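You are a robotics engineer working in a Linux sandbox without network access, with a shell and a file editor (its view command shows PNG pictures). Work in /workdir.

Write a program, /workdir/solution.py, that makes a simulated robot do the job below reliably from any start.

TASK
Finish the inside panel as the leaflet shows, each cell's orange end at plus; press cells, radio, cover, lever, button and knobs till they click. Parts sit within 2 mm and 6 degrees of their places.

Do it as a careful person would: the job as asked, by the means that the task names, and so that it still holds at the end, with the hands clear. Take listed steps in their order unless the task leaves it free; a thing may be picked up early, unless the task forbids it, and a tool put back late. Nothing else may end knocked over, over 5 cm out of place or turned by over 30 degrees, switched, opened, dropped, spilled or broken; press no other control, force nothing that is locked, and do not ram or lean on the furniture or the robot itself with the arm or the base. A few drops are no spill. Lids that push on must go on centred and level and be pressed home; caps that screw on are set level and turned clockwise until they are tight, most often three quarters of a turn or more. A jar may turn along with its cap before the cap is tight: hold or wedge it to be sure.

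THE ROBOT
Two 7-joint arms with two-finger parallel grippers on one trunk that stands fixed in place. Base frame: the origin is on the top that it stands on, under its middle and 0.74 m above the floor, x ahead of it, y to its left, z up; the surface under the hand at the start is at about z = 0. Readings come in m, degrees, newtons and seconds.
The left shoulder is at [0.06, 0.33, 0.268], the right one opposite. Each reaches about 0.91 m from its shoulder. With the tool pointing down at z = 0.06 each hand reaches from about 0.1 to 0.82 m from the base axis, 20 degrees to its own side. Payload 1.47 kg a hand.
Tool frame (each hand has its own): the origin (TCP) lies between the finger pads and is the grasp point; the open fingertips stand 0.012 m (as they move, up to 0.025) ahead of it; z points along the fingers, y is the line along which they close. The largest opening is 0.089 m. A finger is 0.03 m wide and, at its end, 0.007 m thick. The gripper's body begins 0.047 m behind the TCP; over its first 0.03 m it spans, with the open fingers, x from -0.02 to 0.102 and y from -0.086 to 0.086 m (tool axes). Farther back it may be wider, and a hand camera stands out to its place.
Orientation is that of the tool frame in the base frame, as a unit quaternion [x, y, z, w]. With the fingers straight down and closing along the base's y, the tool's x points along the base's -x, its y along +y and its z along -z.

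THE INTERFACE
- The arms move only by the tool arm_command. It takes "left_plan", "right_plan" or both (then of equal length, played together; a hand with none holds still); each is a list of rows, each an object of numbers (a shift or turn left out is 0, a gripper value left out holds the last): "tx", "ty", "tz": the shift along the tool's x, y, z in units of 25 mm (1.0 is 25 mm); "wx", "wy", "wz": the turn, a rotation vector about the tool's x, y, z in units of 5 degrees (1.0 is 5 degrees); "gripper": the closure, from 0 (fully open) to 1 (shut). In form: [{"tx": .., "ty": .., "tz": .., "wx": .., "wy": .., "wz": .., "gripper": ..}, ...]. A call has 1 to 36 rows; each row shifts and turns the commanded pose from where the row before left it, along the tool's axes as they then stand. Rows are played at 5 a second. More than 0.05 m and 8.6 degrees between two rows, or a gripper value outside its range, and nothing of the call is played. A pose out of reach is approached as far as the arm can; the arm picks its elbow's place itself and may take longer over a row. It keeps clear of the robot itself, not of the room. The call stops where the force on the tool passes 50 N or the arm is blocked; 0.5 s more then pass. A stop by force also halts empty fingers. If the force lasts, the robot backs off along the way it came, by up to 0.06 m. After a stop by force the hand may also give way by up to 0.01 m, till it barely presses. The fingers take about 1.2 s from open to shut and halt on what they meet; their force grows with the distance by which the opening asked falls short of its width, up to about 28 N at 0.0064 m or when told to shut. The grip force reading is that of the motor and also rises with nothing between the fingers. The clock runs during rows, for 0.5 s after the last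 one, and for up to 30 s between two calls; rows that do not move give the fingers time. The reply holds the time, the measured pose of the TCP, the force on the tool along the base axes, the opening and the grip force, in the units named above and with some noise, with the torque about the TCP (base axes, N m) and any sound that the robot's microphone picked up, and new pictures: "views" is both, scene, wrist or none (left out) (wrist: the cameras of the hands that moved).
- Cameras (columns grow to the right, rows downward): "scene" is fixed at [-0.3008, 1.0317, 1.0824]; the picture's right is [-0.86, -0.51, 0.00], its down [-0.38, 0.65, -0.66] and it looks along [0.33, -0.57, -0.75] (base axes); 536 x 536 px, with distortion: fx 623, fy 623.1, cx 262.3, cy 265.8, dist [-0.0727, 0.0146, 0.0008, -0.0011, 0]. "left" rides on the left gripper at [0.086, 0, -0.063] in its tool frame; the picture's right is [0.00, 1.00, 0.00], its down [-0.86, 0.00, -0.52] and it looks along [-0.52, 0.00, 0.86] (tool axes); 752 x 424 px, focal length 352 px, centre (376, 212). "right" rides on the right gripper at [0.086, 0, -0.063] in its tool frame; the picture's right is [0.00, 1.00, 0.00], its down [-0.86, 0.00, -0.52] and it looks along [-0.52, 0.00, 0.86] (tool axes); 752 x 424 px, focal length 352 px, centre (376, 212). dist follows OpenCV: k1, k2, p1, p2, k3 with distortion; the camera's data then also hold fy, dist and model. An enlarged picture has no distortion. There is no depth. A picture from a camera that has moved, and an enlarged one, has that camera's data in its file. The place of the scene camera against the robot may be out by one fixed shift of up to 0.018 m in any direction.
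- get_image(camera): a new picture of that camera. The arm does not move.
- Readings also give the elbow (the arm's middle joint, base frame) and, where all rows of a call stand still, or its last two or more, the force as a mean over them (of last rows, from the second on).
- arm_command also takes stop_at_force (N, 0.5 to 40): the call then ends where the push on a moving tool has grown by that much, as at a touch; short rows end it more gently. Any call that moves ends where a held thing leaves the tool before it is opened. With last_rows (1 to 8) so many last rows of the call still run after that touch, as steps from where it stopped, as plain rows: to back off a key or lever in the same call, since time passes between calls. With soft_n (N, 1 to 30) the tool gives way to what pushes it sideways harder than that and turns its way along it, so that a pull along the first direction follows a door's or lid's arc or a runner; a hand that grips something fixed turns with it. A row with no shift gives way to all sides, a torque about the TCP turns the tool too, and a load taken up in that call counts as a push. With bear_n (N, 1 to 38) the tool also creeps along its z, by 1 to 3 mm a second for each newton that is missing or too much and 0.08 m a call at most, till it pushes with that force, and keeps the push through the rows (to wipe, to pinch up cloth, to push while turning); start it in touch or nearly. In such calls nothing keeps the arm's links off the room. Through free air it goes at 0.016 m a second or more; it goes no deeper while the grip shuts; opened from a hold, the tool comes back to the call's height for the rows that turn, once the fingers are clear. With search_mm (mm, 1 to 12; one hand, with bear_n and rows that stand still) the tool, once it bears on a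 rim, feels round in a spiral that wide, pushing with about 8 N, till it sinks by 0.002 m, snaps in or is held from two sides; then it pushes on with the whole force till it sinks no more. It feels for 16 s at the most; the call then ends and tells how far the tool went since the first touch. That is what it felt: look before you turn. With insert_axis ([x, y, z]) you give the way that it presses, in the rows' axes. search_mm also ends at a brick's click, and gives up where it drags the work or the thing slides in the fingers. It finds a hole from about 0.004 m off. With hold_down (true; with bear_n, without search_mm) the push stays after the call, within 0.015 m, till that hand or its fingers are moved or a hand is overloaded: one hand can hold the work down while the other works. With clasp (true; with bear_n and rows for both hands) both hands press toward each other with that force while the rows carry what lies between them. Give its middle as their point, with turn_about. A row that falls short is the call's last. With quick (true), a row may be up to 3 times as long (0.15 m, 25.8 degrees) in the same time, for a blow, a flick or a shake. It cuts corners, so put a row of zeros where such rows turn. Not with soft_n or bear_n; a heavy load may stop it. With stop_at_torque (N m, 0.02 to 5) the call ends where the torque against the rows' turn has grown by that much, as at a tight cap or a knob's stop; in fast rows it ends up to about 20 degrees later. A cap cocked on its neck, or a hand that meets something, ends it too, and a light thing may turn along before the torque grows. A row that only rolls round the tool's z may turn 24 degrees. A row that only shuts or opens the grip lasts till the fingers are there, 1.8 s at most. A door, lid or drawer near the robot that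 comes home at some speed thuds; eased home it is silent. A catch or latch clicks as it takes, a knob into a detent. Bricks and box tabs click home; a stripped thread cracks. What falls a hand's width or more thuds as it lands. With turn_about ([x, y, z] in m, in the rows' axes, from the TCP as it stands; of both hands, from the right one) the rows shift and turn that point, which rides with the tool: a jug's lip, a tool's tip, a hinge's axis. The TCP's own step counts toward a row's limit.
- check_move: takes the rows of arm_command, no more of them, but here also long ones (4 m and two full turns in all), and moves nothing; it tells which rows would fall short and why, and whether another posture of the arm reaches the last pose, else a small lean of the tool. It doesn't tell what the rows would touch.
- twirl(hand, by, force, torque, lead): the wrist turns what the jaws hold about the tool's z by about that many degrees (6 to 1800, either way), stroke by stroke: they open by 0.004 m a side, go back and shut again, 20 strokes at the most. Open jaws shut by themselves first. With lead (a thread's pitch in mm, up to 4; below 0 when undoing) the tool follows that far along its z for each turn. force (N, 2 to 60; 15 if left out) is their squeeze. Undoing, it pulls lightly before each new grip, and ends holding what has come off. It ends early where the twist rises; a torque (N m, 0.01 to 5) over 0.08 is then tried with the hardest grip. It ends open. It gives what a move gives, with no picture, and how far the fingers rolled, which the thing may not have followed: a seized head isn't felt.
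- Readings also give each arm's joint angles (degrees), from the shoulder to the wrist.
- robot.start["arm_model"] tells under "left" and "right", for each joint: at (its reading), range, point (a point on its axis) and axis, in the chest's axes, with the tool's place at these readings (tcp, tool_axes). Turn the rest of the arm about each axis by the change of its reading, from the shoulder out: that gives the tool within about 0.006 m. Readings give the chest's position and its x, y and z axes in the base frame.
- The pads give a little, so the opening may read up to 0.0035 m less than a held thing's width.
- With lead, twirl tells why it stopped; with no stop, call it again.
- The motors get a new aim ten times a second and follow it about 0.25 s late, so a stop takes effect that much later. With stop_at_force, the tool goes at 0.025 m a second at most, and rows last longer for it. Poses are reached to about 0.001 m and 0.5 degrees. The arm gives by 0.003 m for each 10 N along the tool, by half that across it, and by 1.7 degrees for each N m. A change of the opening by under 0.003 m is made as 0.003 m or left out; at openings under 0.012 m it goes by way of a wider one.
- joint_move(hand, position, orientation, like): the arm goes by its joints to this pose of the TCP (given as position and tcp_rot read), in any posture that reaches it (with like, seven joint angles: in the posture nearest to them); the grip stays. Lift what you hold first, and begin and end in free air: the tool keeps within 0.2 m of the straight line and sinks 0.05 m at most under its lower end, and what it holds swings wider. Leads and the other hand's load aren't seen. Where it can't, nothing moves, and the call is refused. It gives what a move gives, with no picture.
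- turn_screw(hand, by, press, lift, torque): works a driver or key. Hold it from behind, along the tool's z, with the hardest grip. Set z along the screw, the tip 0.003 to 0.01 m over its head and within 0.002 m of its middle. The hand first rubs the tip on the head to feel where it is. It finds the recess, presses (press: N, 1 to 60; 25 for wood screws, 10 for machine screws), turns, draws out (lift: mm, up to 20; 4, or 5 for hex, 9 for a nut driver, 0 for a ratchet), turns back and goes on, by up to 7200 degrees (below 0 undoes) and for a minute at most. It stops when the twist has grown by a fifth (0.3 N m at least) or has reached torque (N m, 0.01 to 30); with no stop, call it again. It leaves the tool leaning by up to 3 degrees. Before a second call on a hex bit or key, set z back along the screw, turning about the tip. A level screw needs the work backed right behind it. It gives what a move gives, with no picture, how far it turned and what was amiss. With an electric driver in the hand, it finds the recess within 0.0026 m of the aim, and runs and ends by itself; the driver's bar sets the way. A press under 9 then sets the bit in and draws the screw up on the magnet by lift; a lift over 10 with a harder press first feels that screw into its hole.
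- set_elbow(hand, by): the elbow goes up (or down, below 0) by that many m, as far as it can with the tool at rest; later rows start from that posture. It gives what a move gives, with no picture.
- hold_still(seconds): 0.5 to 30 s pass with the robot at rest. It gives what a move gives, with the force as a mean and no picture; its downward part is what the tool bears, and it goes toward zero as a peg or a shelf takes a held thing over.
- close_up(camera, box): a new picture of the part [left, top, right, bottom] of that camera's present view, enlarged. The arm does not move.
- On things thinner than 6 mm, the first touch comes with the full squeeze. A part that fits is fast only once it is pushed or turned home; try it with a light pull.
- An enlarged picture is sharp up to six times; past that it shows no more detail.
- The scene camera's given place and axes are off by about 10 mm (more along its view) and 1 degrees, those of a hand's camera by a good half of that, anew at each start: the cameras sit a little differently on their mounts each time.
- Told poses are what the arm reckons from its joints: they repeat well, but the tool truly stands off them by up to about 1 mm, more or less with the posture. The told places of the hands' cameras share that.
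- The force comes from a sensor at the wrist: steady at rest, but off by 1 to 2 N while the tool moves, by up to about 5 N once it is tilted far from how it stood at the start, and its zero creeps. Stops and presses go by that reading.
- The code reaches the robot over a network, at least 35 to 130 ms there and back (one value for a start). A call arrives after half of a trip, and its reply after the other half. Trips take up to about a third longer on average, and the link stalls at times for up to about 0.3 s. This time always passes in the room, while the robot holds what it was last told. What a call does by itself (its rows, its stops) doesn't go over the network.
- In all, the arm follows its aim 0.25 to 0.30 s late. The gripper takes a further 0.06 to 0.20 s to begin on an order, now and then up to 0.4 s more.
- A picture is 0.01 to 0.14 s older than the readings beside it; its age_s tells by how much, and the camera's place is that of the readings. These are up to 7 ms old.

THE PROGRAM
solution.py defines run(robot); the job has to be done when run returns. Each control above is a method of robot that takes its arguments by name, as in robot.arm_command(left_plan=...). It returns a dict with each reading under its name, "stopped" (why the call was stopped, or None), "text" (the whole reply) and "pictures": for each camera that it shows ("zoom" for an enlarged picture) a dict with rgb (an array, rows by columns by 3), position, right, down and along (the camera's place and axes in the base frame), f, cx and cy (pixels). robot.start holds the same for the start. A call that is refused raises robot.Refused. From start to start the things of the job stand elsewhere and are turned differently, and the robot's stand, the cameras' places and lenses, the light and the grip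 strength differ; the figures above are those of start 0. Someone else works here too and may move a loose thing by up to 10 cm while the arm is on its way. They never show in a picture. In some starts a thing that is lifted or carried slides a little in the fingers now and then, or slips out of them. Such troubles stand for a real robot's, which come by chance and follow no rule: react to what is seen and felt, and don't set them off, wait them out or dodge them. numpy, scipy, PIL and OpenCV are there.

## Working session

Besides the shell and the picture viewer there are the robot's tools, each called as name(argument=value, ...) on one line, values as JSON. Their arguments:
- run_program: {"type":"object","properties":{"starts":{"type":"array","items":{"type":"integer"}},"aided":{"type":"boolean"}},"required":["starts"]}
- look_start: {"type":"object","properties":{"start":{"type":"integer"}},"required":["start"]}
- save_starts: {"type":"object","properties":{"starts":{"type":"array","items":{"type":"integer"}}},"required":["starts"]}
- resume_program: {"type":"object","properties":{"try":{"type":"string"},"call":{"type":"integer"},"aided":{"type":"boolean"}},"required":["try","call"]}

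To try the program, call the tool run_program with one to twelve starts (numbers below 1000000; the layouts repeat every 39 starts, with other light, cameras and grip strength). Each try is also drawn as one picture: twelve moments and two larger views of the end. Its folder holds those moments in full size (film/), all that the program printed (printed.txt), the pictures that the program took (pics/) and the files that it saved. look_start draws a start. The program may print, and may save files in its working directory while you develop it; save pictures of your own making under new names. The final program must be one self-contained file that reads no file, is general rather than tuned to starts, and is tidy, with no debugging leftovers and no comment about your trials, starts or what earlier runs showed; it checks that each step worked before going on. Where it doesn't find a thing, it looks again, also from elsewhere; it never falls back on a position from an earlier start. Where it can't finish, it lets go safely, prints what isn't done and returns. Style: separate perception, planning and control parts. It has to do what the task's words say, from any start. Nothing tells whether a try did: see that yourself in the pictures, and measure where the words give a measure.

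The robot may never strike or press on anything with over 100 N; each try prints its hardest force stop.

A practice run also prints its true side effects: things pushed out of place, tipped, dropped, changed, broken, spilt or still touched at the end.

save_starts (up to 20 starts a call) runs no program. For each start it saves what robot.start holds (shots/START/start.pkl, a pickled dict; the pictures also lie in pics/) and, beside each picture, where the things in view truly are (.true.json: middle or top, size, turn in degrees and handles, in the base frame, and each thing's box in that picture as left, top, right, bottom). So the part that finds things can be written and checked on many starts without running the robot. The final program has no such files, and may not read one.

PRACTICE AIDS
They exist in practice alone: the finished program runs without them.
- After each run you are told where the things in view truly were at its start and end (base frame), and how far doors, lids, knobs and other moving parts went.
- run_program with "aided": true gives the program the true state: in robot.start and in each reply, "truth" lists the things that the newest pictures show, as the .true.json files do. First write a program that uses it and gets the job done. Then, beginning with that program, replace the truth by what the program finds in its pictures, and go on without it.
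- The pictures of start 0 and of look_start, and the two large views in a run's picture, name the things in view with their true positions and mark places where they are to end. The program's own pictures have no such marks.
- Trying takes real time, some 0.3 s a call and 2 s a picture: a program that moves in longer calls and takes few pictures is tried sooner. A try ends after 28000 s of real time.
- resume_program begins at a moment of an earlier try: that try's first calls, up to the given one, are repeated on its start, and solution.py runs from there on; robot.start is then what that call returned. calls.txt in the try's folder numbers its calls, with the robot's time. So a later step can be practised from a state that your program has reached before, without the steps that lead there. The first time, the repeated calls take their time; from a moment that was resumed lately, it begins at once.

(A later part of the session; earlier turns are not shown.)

```bash
cd /workdir; ls; wc -l src/*.py dev/*.py
```

```text
__pycache__
dev
pics
runs
shots
solution.py
src
start0
   189 src/a_geometry.py
    57 src/b1_hand.py
   148 src/b2_parts.py
   105 src/b3_arm.py
    37 src/b4_world.py
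   146 src/c1_fit.py
    67 src/d1_grips.py
   180 src/d2_room.py
   210 src/d3_moves.py
    86 src/e1_rig.py
    42 dev/ba.py
    76 dev/base.py
    13 dev/e1.py
    30 dev/e2.py
    23 dev/e3.py
    17 dev/e4.py
    24 dev/e5.py
    20 dev/e6.py
    39 dev/kin.py
    25 dev/layouts.py
    14 dev/leafrect.py
    42 dev/lib.py
    13 dev/mont.py
    14 dev/ortho.py
    83 dev/param.py
    33 dev/rect.py
     5 dev/t1.py
    28 dev/t_arm.py
    14 dev/t_fing.py
    14 dev/t_plan.py
    10 dev/t_self.py
     9 dev/t_self2.py
    28 dev/truth.py
    95 dev/x0.py
    28 dev/x1.py
    17 dev/x2.py
  1981 total
```

```bash
cd /workdir; cat src/a_geometry.py src/b1_hand.py
```

```text
"""Assembles the inside panel as its leaflet shows.

Lengths are in millimetres and angles in degrees; poses are 4 x 4 matrices.
The parts of this file: geometry, models, perception, planning, control and the job.
"""
import functools
import itertools
from dataclasses import dataclass, field, replace

import cv2
import numpy as np
from scipy import ndimage
from scipy.sparse.csgraph import dijkstra
from scipy.spatial import ConvexHull
from scipy.spatial.transform import Rotation


# ======================================================================================
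# Geometry
# ======================================================================================

X, Y, Z = np.eye(3)


def pose(position=(0, 0, 0), rotation=np.eye(3)):
    T = np.eye(4)
    T[:3, :3], T[:3, 3] = rotation, position
    return T


def shift(x=0.0, y=0.0, z=0.0):
    return pose((x, y, z))


def turn(axis, angle):
    return pose(rotation=Rotation.from_rotvec(np.asarray(axis) * angle, degrees=True).as_matrix())


def twist(six):
    """The pose for a shift and a rotation vector."""
    return pose(six[:3], Rotation.from_rotvec(six[3:], degrees=True).as_matrix())


def untwist(T):
    return np.r_[T[:3, 3], Rotation.from_matrix(T[:3, :3]).as_rotvec(degrees=True)]


inverse = np.linalg.inv


def carry(T, points):
    """The points as one pose moves them, or as each of several poses does."""
    points = np.asarray(points, float)
    moved = points @ np.swapaxes(T[..., :3, :3], -1, -2)
    return moved + (T[..., :3, 3] if points.ndim == 1 else T[..., None, :3, 3])


def norm(v):
    return np.linalg.norm(v, axis=-1)


def unit(v):
    return v / np.maximum(norm(v), 1e-12)[..., None]


def apart(A, B):
    """Distance and angle between two poses."""
    six = untwist(inverse(A) @ B)
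    return norm(six[:3]), norm(six[3:])


def tilt_of(direction):
    """Angle between a direction and straight up."""
    return np.degrees(np.arccos(np.clip(direction[..., 2], -1, 1)))


def rectangle(x, y, corner=0.0):
    """Outline of a rectangle about the origin, its corners rounded by the given radius."""
    if not corner:
        return np.array([[x, y], [-x, y], [-x, -y], [x, -y]]) / 2
    angles = np.radians([90 * k + a for k in range(4) for a in (0, 30, 60, 90)])
    centres = np.repeat(rectangle(x - 2 * corner, y - 2 * corner), 4, axis=0)
    return centres + corner * np.c_[np.cos(angles), np.sin(angles)]


def circle(diameter, sides=24):
    angles = np.arange(sides) * 2 * np.pi / sides
    return diameter / 2 * np.c_[np.cos(angles), np.sin(angles)]


def at_height(outline, z):
    return np.c_[outline, np.full(len(outline), float(z))]


def loft(*layers):
    """Corners of the convex solid through the given (outline, height) layers."""
    return np.concatenate([at_height(outline, z) for outline, z in layers])


def slab(x, y, low, high, corner=0.0, top=0.0, bottom=0.0, at=(0, 0)):
    """A rectangular solid; top and bottom are the chamfers of its two ends."""
    def outline(inset):
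        return rectangle(x - 2 * inset, y - 2 * inset, corner and max(corner - inset, 0.3)) + at
    return loft((outline(bottom), low), (outline(0), low + bottom), (outline(0), high - top), (outline(top), high))


def disc(diameter, low, high, top=0.0, bottom=0.0, sides=24):
    insets = (bottom, low), (0, low + bottom), (0, high - top), (top, high)
    return loft(*[(circle(diameter - 2 * inset, sides), z) for inset, z in insets])


def block(xs, ys, zs):
    return np.array(np.meshgrid(xs, ys, zs), float).reshape(3, -1).T


def lattice(low, high, pitch):
    """Points that fill a box, its faces included."""
    return block(*[np.linspace(a, b, int(np.ceil((b - a) / pitch)) + 1) for a, b in zip(low, high)])


class Solid:
    """A convex solid with its faces and edges."""

    def __init__(self, corners):
        hull = ConvexHull(corners)
        self.corners = corners[hull.vertices]
        self.planes = np.unique(hull.equations.round(5), axis=0)
        self.edges = []
        for face, neighbours in enumerate(hull.neighbors):
            for k, other in enumerate(neighbours):
                one, two = hull.equations[face, :3], hull.equations[other, :3]
                if other > face and one @ two < 0.9995:
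                    self.edges.append((*corners[np.delete(hull.simplices[face], k)], one, two))

    def hides(self, points, eye, skin=0.08):
        """Whether the solid stands between each point and the eye."""
        height = points @ self.planes[:, :3].T + self.planes[:, 3] + skin
        rate = (eye - points) @ self.planes[:, :3].T
        crossing = -height / np.where(np.abs(rate) < 1e-9, 1e-9, rate)
        enter = np.where(rate <= -1e-9, crossing, 0).max(axis=1)
        leave = np.where(rate > -1e-9, crossing, 1).min(axis=1)
        return enter < leave

    def distance(self, points):
        """A lower bound of the distance to the points, negative inside."""
        return (points @ self.planes[:, :3].T + self.planes[:, 3]).max(axis=-1)

    def roof(self, T, places):
        """Height of the solid's top over each place (x, y) when it stands at T; nothing where it isn't."""
        planes = self.planes @ inverse(T)
        slope = np.where(np.abs(planes[:, 2]) < 1e-4, 1e-4, planes[:, 2])
        level = -(places @ planes[:, :2].T + planes[:, 3]) / slope
        top, bottom = level[..., slope > 0].min(axis=-1), level[..., slope < 0].max(axis=-1)
        return np.where(top >= bottom, top, 0.0)


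class Shape:
    """Convex solids and outlines drawn on them, sampled into the edge points that a camera can see."""

    def __init__(self, solids, marks=(), spacing=1.0):
        self.solids = [Solid(corners) for corners in solids]
        self.corners = np.concatenate([solid.corners for solid in self.solids])
        self.low, self.high = self.corners.min(axis=0), self.corners.max(axis=0)
        self.middle = (self.low + self.high) / 2
        self.radius = norm(self.corners - self.middle).max()
        edges = [(*edge, 0.0) for solid in self.solids for edge in solid.edges]
        for loop, facing in marks:
            edges += [(a, b, facing, facing, 1.5) for a, b in zip(loop, np.roll(loop, -1, axis=0))]
        rows = []
        for a, b, one, two, lift in edges:
            count = int(norm(b - a) / spacing + 0.6)
            rows += [np.r_[a + (b - a) * (k + 0.5) / count, unit(b - a), one, two, lift] for k in range(count)]
        rows = np.array(rows)
        self.points, self.tangents, self.one, self.two, self.lift = np.split(rows, [3, 6, 9, 12], axis=1)
        self.crease = ((self.one * self.two).sum(axis=1) < 0.8) | (self.lift[:, 0] > 0)

    def hides(self, points, eye, skin=0.08):
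        return np.any([solid.hides(points, eye, skin) for solid in self.solids], axis=0)

    def distance(self, points):
        return np.min([solid.distance(points) for solid in self.solids], axis=0)

    def seen_from(self, eye):
        """Indices of the edge points in sight, and which of them lie on the rim of their solid."""
        sight = unit(eye - self.points)
        one, two = (self.one * sight).sum(axis=1) > 0, (self.two * sight).sum(axis=1) > 0
        index = np.flatnonzero(np.where(self.crease, one | two, one ^ two))
        index = index[~self.hides(self.points[index] + self.lift[index] * self.one[index], eye)]
        return index, (one ^ two)[index]
# ======================================================================================
# Models: the hand
# ======================================================================================

FULL_GAP = 88.8
CAMERA = pose((86.2, 0, -62.9), Rotation.from_euler('zy', (90, -31.05), degrees=True).as_matrix())
FOCAL, PICTURE = 351.5, np.array([752, 424])
DOWN = turn(Y, 180)


def tip_reach(gap):
    """How far the fingertips stand ahead of the TCP; the linkage swings them on a circle."""
    return np.sqrt(55.0 ** 2 - (gap / 2 - 9.0) ** 2) - 30.0


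@functools.cache
def finger_shape(gap, ends_only=False):
    """Both fingers in the tool frame."""
    tip, solids = tip_reach(gap), []
    for side in (1, -1):
        for plate in (slab(32, 40, 2, 7, corner=4), slab(30, 38, 0, 2, corner=3)):
            solids.append(np.c_[plate[:, 0], side * (gap / 2 + plate[:, 2]), tip - 20 + plate[:, 1]])
        if not ends_only:
            solids.append(block((-8, 8), side * (gap / 2 + np.array([7, 13.5])), (tip - 50, tip - 7)))
            solids.append(block((-14, 14), side * (gap / 2 + np.array([2, 18])), (tip - 70, tip - 40)))
    return Shape(solids, spacing=0.7)


def hand_boxes(gap, opened):
    """Boxes (low, high) that hold the hand while it opens from one gap to another: the fingers, then the rest."""
    inner, outer, tip = gap / 2, opened / 2, max(tip_reach(gap), tip_reach(opened))
    fingers = np.array([[(-16, inner, tip - 42), (16, outer + 7, tip - 1.2)],
                        [(-13.5, inner, tip - 3), (13.5, outer + 7, tip)],
                        [(-8, inner + 7, tip - 42), (8, outer + 13.5, tip - 6.5)]])
    links = np.array([[(-16, inner, -50), (16, outer + 20, tip - 40)], [(-10, 20, -92), (10, outer + 42, -44)]])
    body = np.array([[(-24, -50, -85), (26, 50, -47)], [(-38, -50, -160), (38, 50, -85)],
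                     [(-58, -18, -122), (-38, 18, -84)], [(38, -8, -130), (80, 8, -85)],
                     [(73, -16, -102), (112, 16, -62)]])
    return [np.concatenate([boxes, np.sort(boxes * [1, -1, 1], axis=1), *more])
            for boxes, more in ((fingers, []), (links, [body]))]


@functools.cache
def hand_skin(gap, opened):
    """Points on the faces of the hand's boxes: those of the fingers, and those of the rest."""
    skins = []
    for boxes, pitch in zip(hand_boxes(gap, opened), (3.0, 12.0)):
        points = [(lattice(low, high, pitch), low, high) for low, high in boxes]
        skins.append(np.concatenate([p[((p == low) | (p == high)).any(axis=1)] for p, low, high in points]))
    return skins


def box_distance(boxes, points):
    """Distance from the nearest of the points (..., n, 3) to the nearest box."""
    points = points[..., None, :]
    outside = np.maximum(np.maximum(boxes[:, 0] - points, points - boxes[:, 1]), 0)
    return np.sqrt((outside ** 2).sum(axis=-1).min(axis=(-1, -2)))
```

```bash
cd /workdir; cat src/b2_parts.py src/b3_arm.py src/b4_world.py
```

```text
# ======================================================================================
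# Models: the parts, the housing and the furniture
#
# A part's frame has its origin at the foot of the axis along which it goes in, and is parallel to the
# housing's frame once the part is home. That lies in the middle of the housing's top, y toward the knobs.
# ======================================================================================

@dataclass
class Pinch:
    """Two opposite faces that the pads can take: a frame between them with its y across, and their half sizes."""
    frame: np.ndarray
    width: float
    half: tuple
    cost: float = 0.0
    leans: tuple = tuple(range(0, 360, 15))     # the directions from which the fingers may come


def pinch(across, at, width, half, cost=0.0):
    lie = {'x': turn(Z, 90), 'y': np.eye(4), 'z': turn(X, 90)}[across]
    return [Pinch(shift(*at) @ lie, width, half, cost)]


def round_pinches(diameter, low, high, cost=0.0):
    return [Pinch(shift(z=(low + high) / 2) @ turn(Z, angle), diameter, (0, (high - low) / 2), cost)
            for angle in range(0, 180, 15)]


@dataclass(eq=False)
class Kind:
    name: str
    shape: Shape
    pinches: list
    order: int                  # in how many positions about its axis it looks the same
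    seats: list                 # where it ends in the housing's frame
    lead: float                 # how far above its seat it first meets its socket
    loose: tuple = (0,)         # how far above its seat the fingers may let it go
    clicks: bool = True
    bite: float = 3.0           # how far the pads must reach onto its faces
    axis: np.ndarray = field(default_factory=lambda: Z)

    @property
    def turns(self):
        return np.array([turn(self.axis, 360 * k / self.order) for k in range(self.order)])

    def filling(self):
        points = lattice(self.shape.low + 0.3, self.shape.high - 0.3, max(1.2, self.shape.radius / 22))
        return points[self.shape.distance(points) < 0]


def mark(outline, z, at=(0, 0)):
    return at_height(outline + at, z), Z


def carrier_shape():
    solids = [slab(58, 90, 0, 3, bottom=0.8)] + [slab(3, 90, 2.8, 20.5, top=0.6, at=(x, 0)) for x in (27.5, -27.5)]
    solids += [slab(24, 3, 2.8, 8.5, top=0.7, at=(0, y + side)) for y in CELL_ROWS for side in (9, -9)]
    return Shape(solids, [mark(rectangle(3, 6.6), 3.3, (-16.5, y)) for y in CELL_ROWS], spacing=0.8)


def knob_kind(name, blade, diameter, shoulder, y):
    shape = Shape([slab(blade, 4, 0, 9.5, bottom=0.6), disc(diameter, 9, shoulder, top=1, bottom=0.8),
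                   slab(diameter - 0.4, 8.2, shoulder - 0.5, 26, corner=2.2, top=1)], spacing=0.5)
    fin = (0, 0, (shoulder + 25) / 2), (25 - shoulder) / 2
    pinches = (pinch('y', fin[0], 8.2, (diameter / 2 - 2.5, fin[1]))
               + pinch('x', fin[0], diameter - 0.4, (2, fin[1]), cost=3)
               + pinch('y', (0, 0, 5), 4, (blade / 2, 4), cost=2) + pinch('x', (0, 0, 5), blade, (2, 4), cost=2)
               + round_pinches(diameter, 9.8, shoulder - 1, cost=2))
    return Kind(name, shape, pinches, 2, [shift(0, y, -9)], lead=9, loose=(0, 2))


CELL_ROWS = (32.25, 10.75, -10.75, -32.25)
POCKET, HUB = -110.0, 12.0
LYING = turn(Y, 90)

RADIO = Kind(
    'radio', Shape([slab(28, 10, 0, 25, bottom=0.8)], spacing=0.5),
    pinch('y', (0, 0, 13), 10, (14, 12)) + pinch('x', (0, 0, 13), 28, (5, 12), cost=0.5)
    + pinch('z', (0, 0, 12.5), 25, (13, 4.2), cost=1),
    2, [shift(0, -40, -15)], lead=15, loose=(0, 3))
CARRIER = Kind(
    'carrier', carrier_shape(),
    pinch('x', (0, 0, 10.5), 58, (45, 9.5))
    + pinch('x', (27.5, 0, 14), 3, (45, 6), cost=3) + pinch('x', (-27.5, 0, 14), 3, (45, 6), cost=3),
    1, [shift(0, POCKET, -15)], lead=15, loose=(0, 2, 4), clicks=False)
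CELL = Kind(
    'cell', Shape([carry(LYING, solid) for solid in (disc(14.26, -25, 10, bottom=0.7), disc(14.26, 10, 24.1, top=0.7),
                                                     disc(5, 21, 25, sides=12))], spacing=0.6),
    [Pinch(turn(X, roll), 14.26, (23.5, 0), abs(roll) / 15, tuple(range(135, 226, 5))) for roll in (0, 15, -15, 30, -30)],
    24, [shift(0, POCKET + y, -4.9) for y in CELL_ROWS], lead=17, loose=(7, 9, 11, 13), bite=1.2, axis=X)
COVER = Kind(
    'cover', Shape([slab(66, 100, 0, 9, corner=5, top=1), slab(32, 12, 8.5, 17.7, corner=2, top=0.8)], spacing=0.8),
    pinch('y', (0, 0, 13), 12, (14, 4)) + pinch('x', (0, 0, 13), 32, (4, 4), cost=1)
    + pinch('x', (0, 0, 4), 66, (45, 4), cost=1),
    2, [shift(0, POCKET, 0)], lead=6)
CASSETTE = Kind(
    'cassette', Shape([disc(32, 0, 9.9, top=0.2, bottom=0.5), slab(40, 6, 0, 9.9), disc(22, 9.5, 18, top=1)],
                      [mark(rectangle(10.35, 10.35), 18), mark(rectangle(8.5, 8.5), 17)], spacing=0.5),
    round_pinches(22, 10, 17) + round_pinches(32, 0.5, 9.7, cost=1),
    2, [shift(0, HUB, -10)], lead=10, loose=(0, 3), clicks=False)
SPINDLE = Kind(
    'spindle', Shape([slab(8, 8, 0, 40, top=0.8, bottom=0.8)], spacing=0.5),
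    pinch('x', (0, 0, 20), 8, (4, 19)) + pinch('y', (0, 0, 20), 8, (4, 19)),
    4, [shift(0, HUB, -15)], lead=23, loose=(0, 4), clicks=False)
LEVER = Kind(
    'lever', Shape([disc(24, 0, 22.5, bottom=0.8), slab(35, 94, 22, 31, corner=5, top=1, bottom=1, at=(0, -25))],
                   [mark(circle(10.4, 12), 31), mark(circle(8.4, 12), 30)], spacing=0.7),
    pinch('x', (0, 0, 26.5), 35, (17, 3.5)) + pinch('x', (0, -42, 26.5), 35, (25, 3.5), cost=0.5)
    + pinch('z', (0, -44, 26.5), 9, (16.5, 27), cost=1) + round_pinches(24, 1, 22, cost=2),
    1, [shift(0, HUB, 8)], lead=17)
BUTTON = Kind(
    'button', Shape([disc(7.8, 0, 7.5, bottom=0.6, sides=16), disc(20, 7, 14.5, top=1.5, bottom=0.6)], spacing=0.5),
    round_pinches(20, 7.6, 13) + round_pinches(7.8, 0.6, 7, cost=1) + pinch('z', (0, 0, 7.25), 14.5, (2.4, 2.4), cost=2),
    24, [shift(0, HUB, 32)], lead=7)
RED_KNOB = knob_kind('privacy knob', 8, 23, 13, 115.5)
BLACK_KNOB = knob_kind('thumb knob', 12, 27, 14, 68)

STEPS = (RADIO, CARRIER, CELL, COVER, CASSETTE, SPINDLE, LEVER, BUTTON, RED_KNOB, BLACK_KNOB)


def housing_shape():
    marks = [mark(circle(4.5, 12), 0.5, at) for at in ((26, -53.8), (-26, -53.8), (0, 157.5))]
    marks.append(mark(circle(5, 12), 0, (26, -18)))
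    for wider, z in ((2, 0), (0, -1)):
        for across, along, y in ((58.4, 90.4, POCKET), (28.2, 10.2, -40), (12.3, 4.3, 68), (8.3, 4.3, 115.5)):
            marks.append(mark(rectangle(across + wider, along + wider), z, (0, y)))
        half = circle(32.9 + wider, 32)[1:16:2]
        notch = np.array([40.4 + wider, 6.4 + wider]) / 2
        half[[0, -1], 1] = notch[1]
        half = np.r_[[notch], half, [notch * [-1, 1]]]
        marks.append(mark(np.r_[half, -half], z, (0, HUB)))
    return Shape([slab(70, 335, -26, 0, corner=7.5, top=1, at=(0, -1))], marks, spacing=0.8)


HOUSING = housing_shape()
HOUSING_TOP = 35.0
FIXTURE = Shape([block((-59, 47), (-192, 192), (-35, -22)), block((-42, 42), (-175, 175), (-26, -10))], spacing=4)
PARTS_BOARD = Shape([slab(140, 220, 0, 5, corner=6), slab(26, 26, 5, 18, at=(-35, 75)),
                     slab(22, 18, 5, 15, at=(-35, 15)), slab(22, 18, 5, 15, at=(-35, -45)),
                     slab(7.6, 7.6, 5, 20, at=(35, 73)), slab(20, 9, 5, 27, at=(35, 5)),
                     disc(16, 5, 13, sides=12) + (35, -88, 0)], spacing=2)
CELL_BOARD = Shape([slab(70, 190, 0, 5, corner=6, top=0.7)] + [slab(28, 3, 4.8, 10.5, top=0.8, at=(0, 48 * k + side))
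                                                      for k in (-1.5, -0.5, 0.5, 1.5) for side in (9, -9)], spacing=2)
BOARD_TOP = 5.0
EASEL = Shape([np.r_[block((-97, 97), (-210, 210), (0, 12)), block((40, 97), (-210, 210), (265,))]], spacing=5)
MAST = Shape([disc(102, 0, 55), block((-140, 35), (-35, 35), (50, 102)),
              loft((circle(44, 8) + (-5, 0), 100), (circle(44, 8) + (-200, 0), 1000))], spacing=20)
ARM_FOOT = Shape([disc(130, 0, 12), disc(96, 0, 200), block((-95, -40), (-30, 30), (0, 55))], spacing=20)
# ======================================================================================
# Models: the arms
# ======================================================================================

FOLDED = np.array([0, 0, 0, 180, 0, 0, 0.0])

# Chains of balls (x, y, z, radius) round each link of the folded arm, measured from its foot.
LINK_CHAINS = [
    [[(0, 0, 20, 48), (0, 0, 140, 48)], [(-50, 0, 35, 30), (-70, 0, 35, 28)]],
    [[(0, 0, 170, 48), (0, 0, 268, 50), (0, 45, 268, 48)]],
    [[(0, 70, 268, 50), (0, 70, 385, 50), (0, 0, 385, 48)]],
    [[(0, 0, 420, 44), (0, 0, 480, 44), (52, 25, 561, 46), (52, -20, 561, 44)]],
    [[(52, -62, 561, 46), (130, -62, 525, 44), (130, -62, 425, 44), (130, 0, 425, 44)]],
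    [[(130, 0, 385, 41), (130, 0, 218, 41)]],
    [[(130, 58, 218, 42), (206, 10, 210, 42), (206, 0, 150, 42)]],
]
# The same for the hand, in the tool frame.
HAND_CHAINS = [
    [(0, 0, -140, 42), (2, 0, -85, 40)], [(2, -35, -72, 32), (2, 35, -72, 32)], [(-42, 0, -103, 28)],
    [(45, 0, -112, 22), (92, 0, -82, 29)],
]


def ball_chain(stations, pitch=24.0):
    stations = np.array(stations, float)
    runs = [np.linspace(a, b, int(norm(b[:3] - a[:3]) / pitch) + 2)[1:] for a, b in zip(stations, stations[1:])]
    return np.concatenate([stations[:1], *runs])


def hand_balls(gap):
    """Balls (x, y, z, radius) that cover the hand, in the tool frame."""
    out, tip = gap / 2, tip_reach(gap)
    fingers = [(x, side * (out + y), z, radius) for side in (1, -1) for x, y, z, radius in (
        (8, 4, tip - 8, 12), (-8, 4, tip - 8, 12), (0, 6, tip - 26, 19), (0, 12, tip - 48, 21), (0, 22, -62, 24))]
    return np.concatenate([ball_chain(chain) for chain in HAND_CHAINS] + [fingers])


class Arm:
    """Forward and inverse kinematics for many postures at once."""

    def __init__(self, model, chest):
        self.limits = np.array(model['range'], float)
        self.zero = np.array(model['at'], float)
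        self.points = carry(chest, np.array(model['point']) * 1000)
        self.axes = unit(np.array(model['axis']) @ chest[:3, :3].T)
        axes = Rotation.from_matrix(np.array(model['tool_axes']).T).as_matrix()
        self.tool_at_zero = chest @ pose(np.array(model['tcp']) * 1000, axes)
        self.foot = self.points[0] * [1, 1, 0]
        self.sense = np.sign(self.axes[0, 2])
        unfold = [inverse(link) @ shift(*self.foot) for link in self.links(FOLDED[None])[0]]
        chains = [(k, ball_chain(chain)) for k, link in enumerate(LINK_CHAINS) for chain in link]
        self.link_of = np.concatenate([[k] * len(balls) for k, balls in chains])
        self.centres = np.concatenate([carry(unfold[k], balls[:, :3]) for k, balls in chains])
        self.radii = np.concatenate([balls[:, 3] for _, balls in chains])

    def links(self, postures):
        """How each link (the foot first) has moved from the reference posture: (n, 8, 4, 4)."""
        angles = np.radians(postures - self.zero)
        links = np.tile(np.eye(4), (len(postures), 8, 1, 1))
        for k, (axis, point) in enumerate(zip(self.axes, self.points)):
            cross = np.cross(np.eye(3), axis)
            sin, cos = np.sin(angles[:, k, None, None]), np.cos(angles[:, k, None, None])
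            joint = links[:, k + 1]
            joint[:, :3, :3] += sin * cross + (1 - cos) * (cross @ cross)
            joint[:, :3, 3] = point - joint[:, :3, :3] @ point
            links[:, k + 1] = links[:, k] @ joint
        return links

    def tool(self, postures):
        return (self.links(np.atleast_2d(postures))[:, 7] @ self.tool_at_zero).reshape(*np.shape(postures)[:-1], 4, 4)

    def balls(self, postures, on_tool):
        """Centres (n, m, 3), radii and link numbers of the balls round the arm and of those on its tool."""
        links = self.links(postures)
        link_of = np.r_[self.link_of, np.full(len(on_tool), 7)]
        centres = np.r_[self.centres, carry(self.tool_at_zero, on_tool[:, :3])]
        moved = links[:, link_of]
        centres = np.einsum('nmij,mj->nmi', moved[..., :3, :3], centres) + moved[..., :3, 3]
        return centres, np.r_[self.radii, on_tool[:, 3]], link_of

    def solve(self, targets, seeds, rounds=30, relax=0.3):
        """Postures near the seeds for the tool poses, relaxed toward an upright elbow, and whether they reach."""
        q = np.array(seeds, float)
        for count in range(rounds + 1):
            links = self.links(q)
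            tools = links[:, 7] @ self.tool_at_zero
            spin = Rotation.from_matrix(targets[..., :3, :3] @ tools[:, :3, :3].transpose(0, 2, 1)).as_rotvec()
            error = np.c_[(targets[..., :3, 3] - tools[:, :3, 3]) / 300, spin]
            if count == rounds:
                return q, (norm(error) < 0.004) & (self.slack(q) > 3)
            axes = np.einsum('nkij,kj->nki', links[:, :7, :3, :3], self.axes)
            points = np.einsum('nkij,kj->nki', links[:, :7, :3, :3], self.points) + links[:, :7, :3, 3]
            columns = np.concatenate([np.cross(axes, tools[:, None, :3, 3] - points) / 300, axes], axis=2)
            rows = columns.transpose(0, 2, 1)
            wish = 3 * (np.clip(q, self.limits[:, 0] + 20, self.limits[:, 1] - 20) - q) - q * [0, 0, 1, 0, 0, 0, 0]
            wish = np.radians(wish) * relax * (count < rounds - 5)
            effort = np.linalg.solve(rows @ columns + 0.002 * np.eye(6), error[..., None] - rows @ wish[..., None])
            step = np.degrees(wish + (columns @ effort)[..., 0])
            q += step * np.minimum(1, 25 / np.maximum(np.abs(step).max(axis=1, keepdims=True), 1e-9))
            q[:, ::2] = (q[:, ::2] + 180) % 360 - 180
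            q[:, 1::2] = np.clip(q[:, 1::2], *self.limits[1::2].T)

    def slack(self, postures):
        """Angle left to the nearest joint limit."""
        return np.minimum(postures - self.limits[:, 0], self.limits[:, 1] - postures).min(axis=-1)
# ======================================================================================
# Models: what is known of the table
# ======================================================================================

@dataclass(eq=False)
class Thing:
    shape: Shape
    pose: np.ndarray
    kind: Kind = None
    home: bool = False

    @property
    def middle(self):
        return carry(self.pose, self.shape.middle)


@dataclass(eq=False)
class Load:
    """A part in the fingers, with its pose in the tool's frame."""
    kind: Kind
    in_tool: np.ndarray
    width: float


class World:
    def __init__(self, start):
        chest = pose(np.array(start['chest position']) * 1000, np.array(start['chest axes']).T)
        self.arms = {hand: Arm(start['arm_model'][hand], chest) for hand in ('left', 'right')}
        self.things = [Thing(MAST, np.eye(4))] + [Thing(ARM_FOOT, shift(*arm.foot)) for arm in self.arms.values()]
        self.housing = None
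        self.postures, self.gaps, self.loads = {}, {}, {hand: None for hand in self.arms}

    def besides(self, *things):
        return [thing for thing in self.things if thing not in things]

    def loose(self, kind):
        return [thing for thing in self.things if thing.kind is kind and not thing.home]
```

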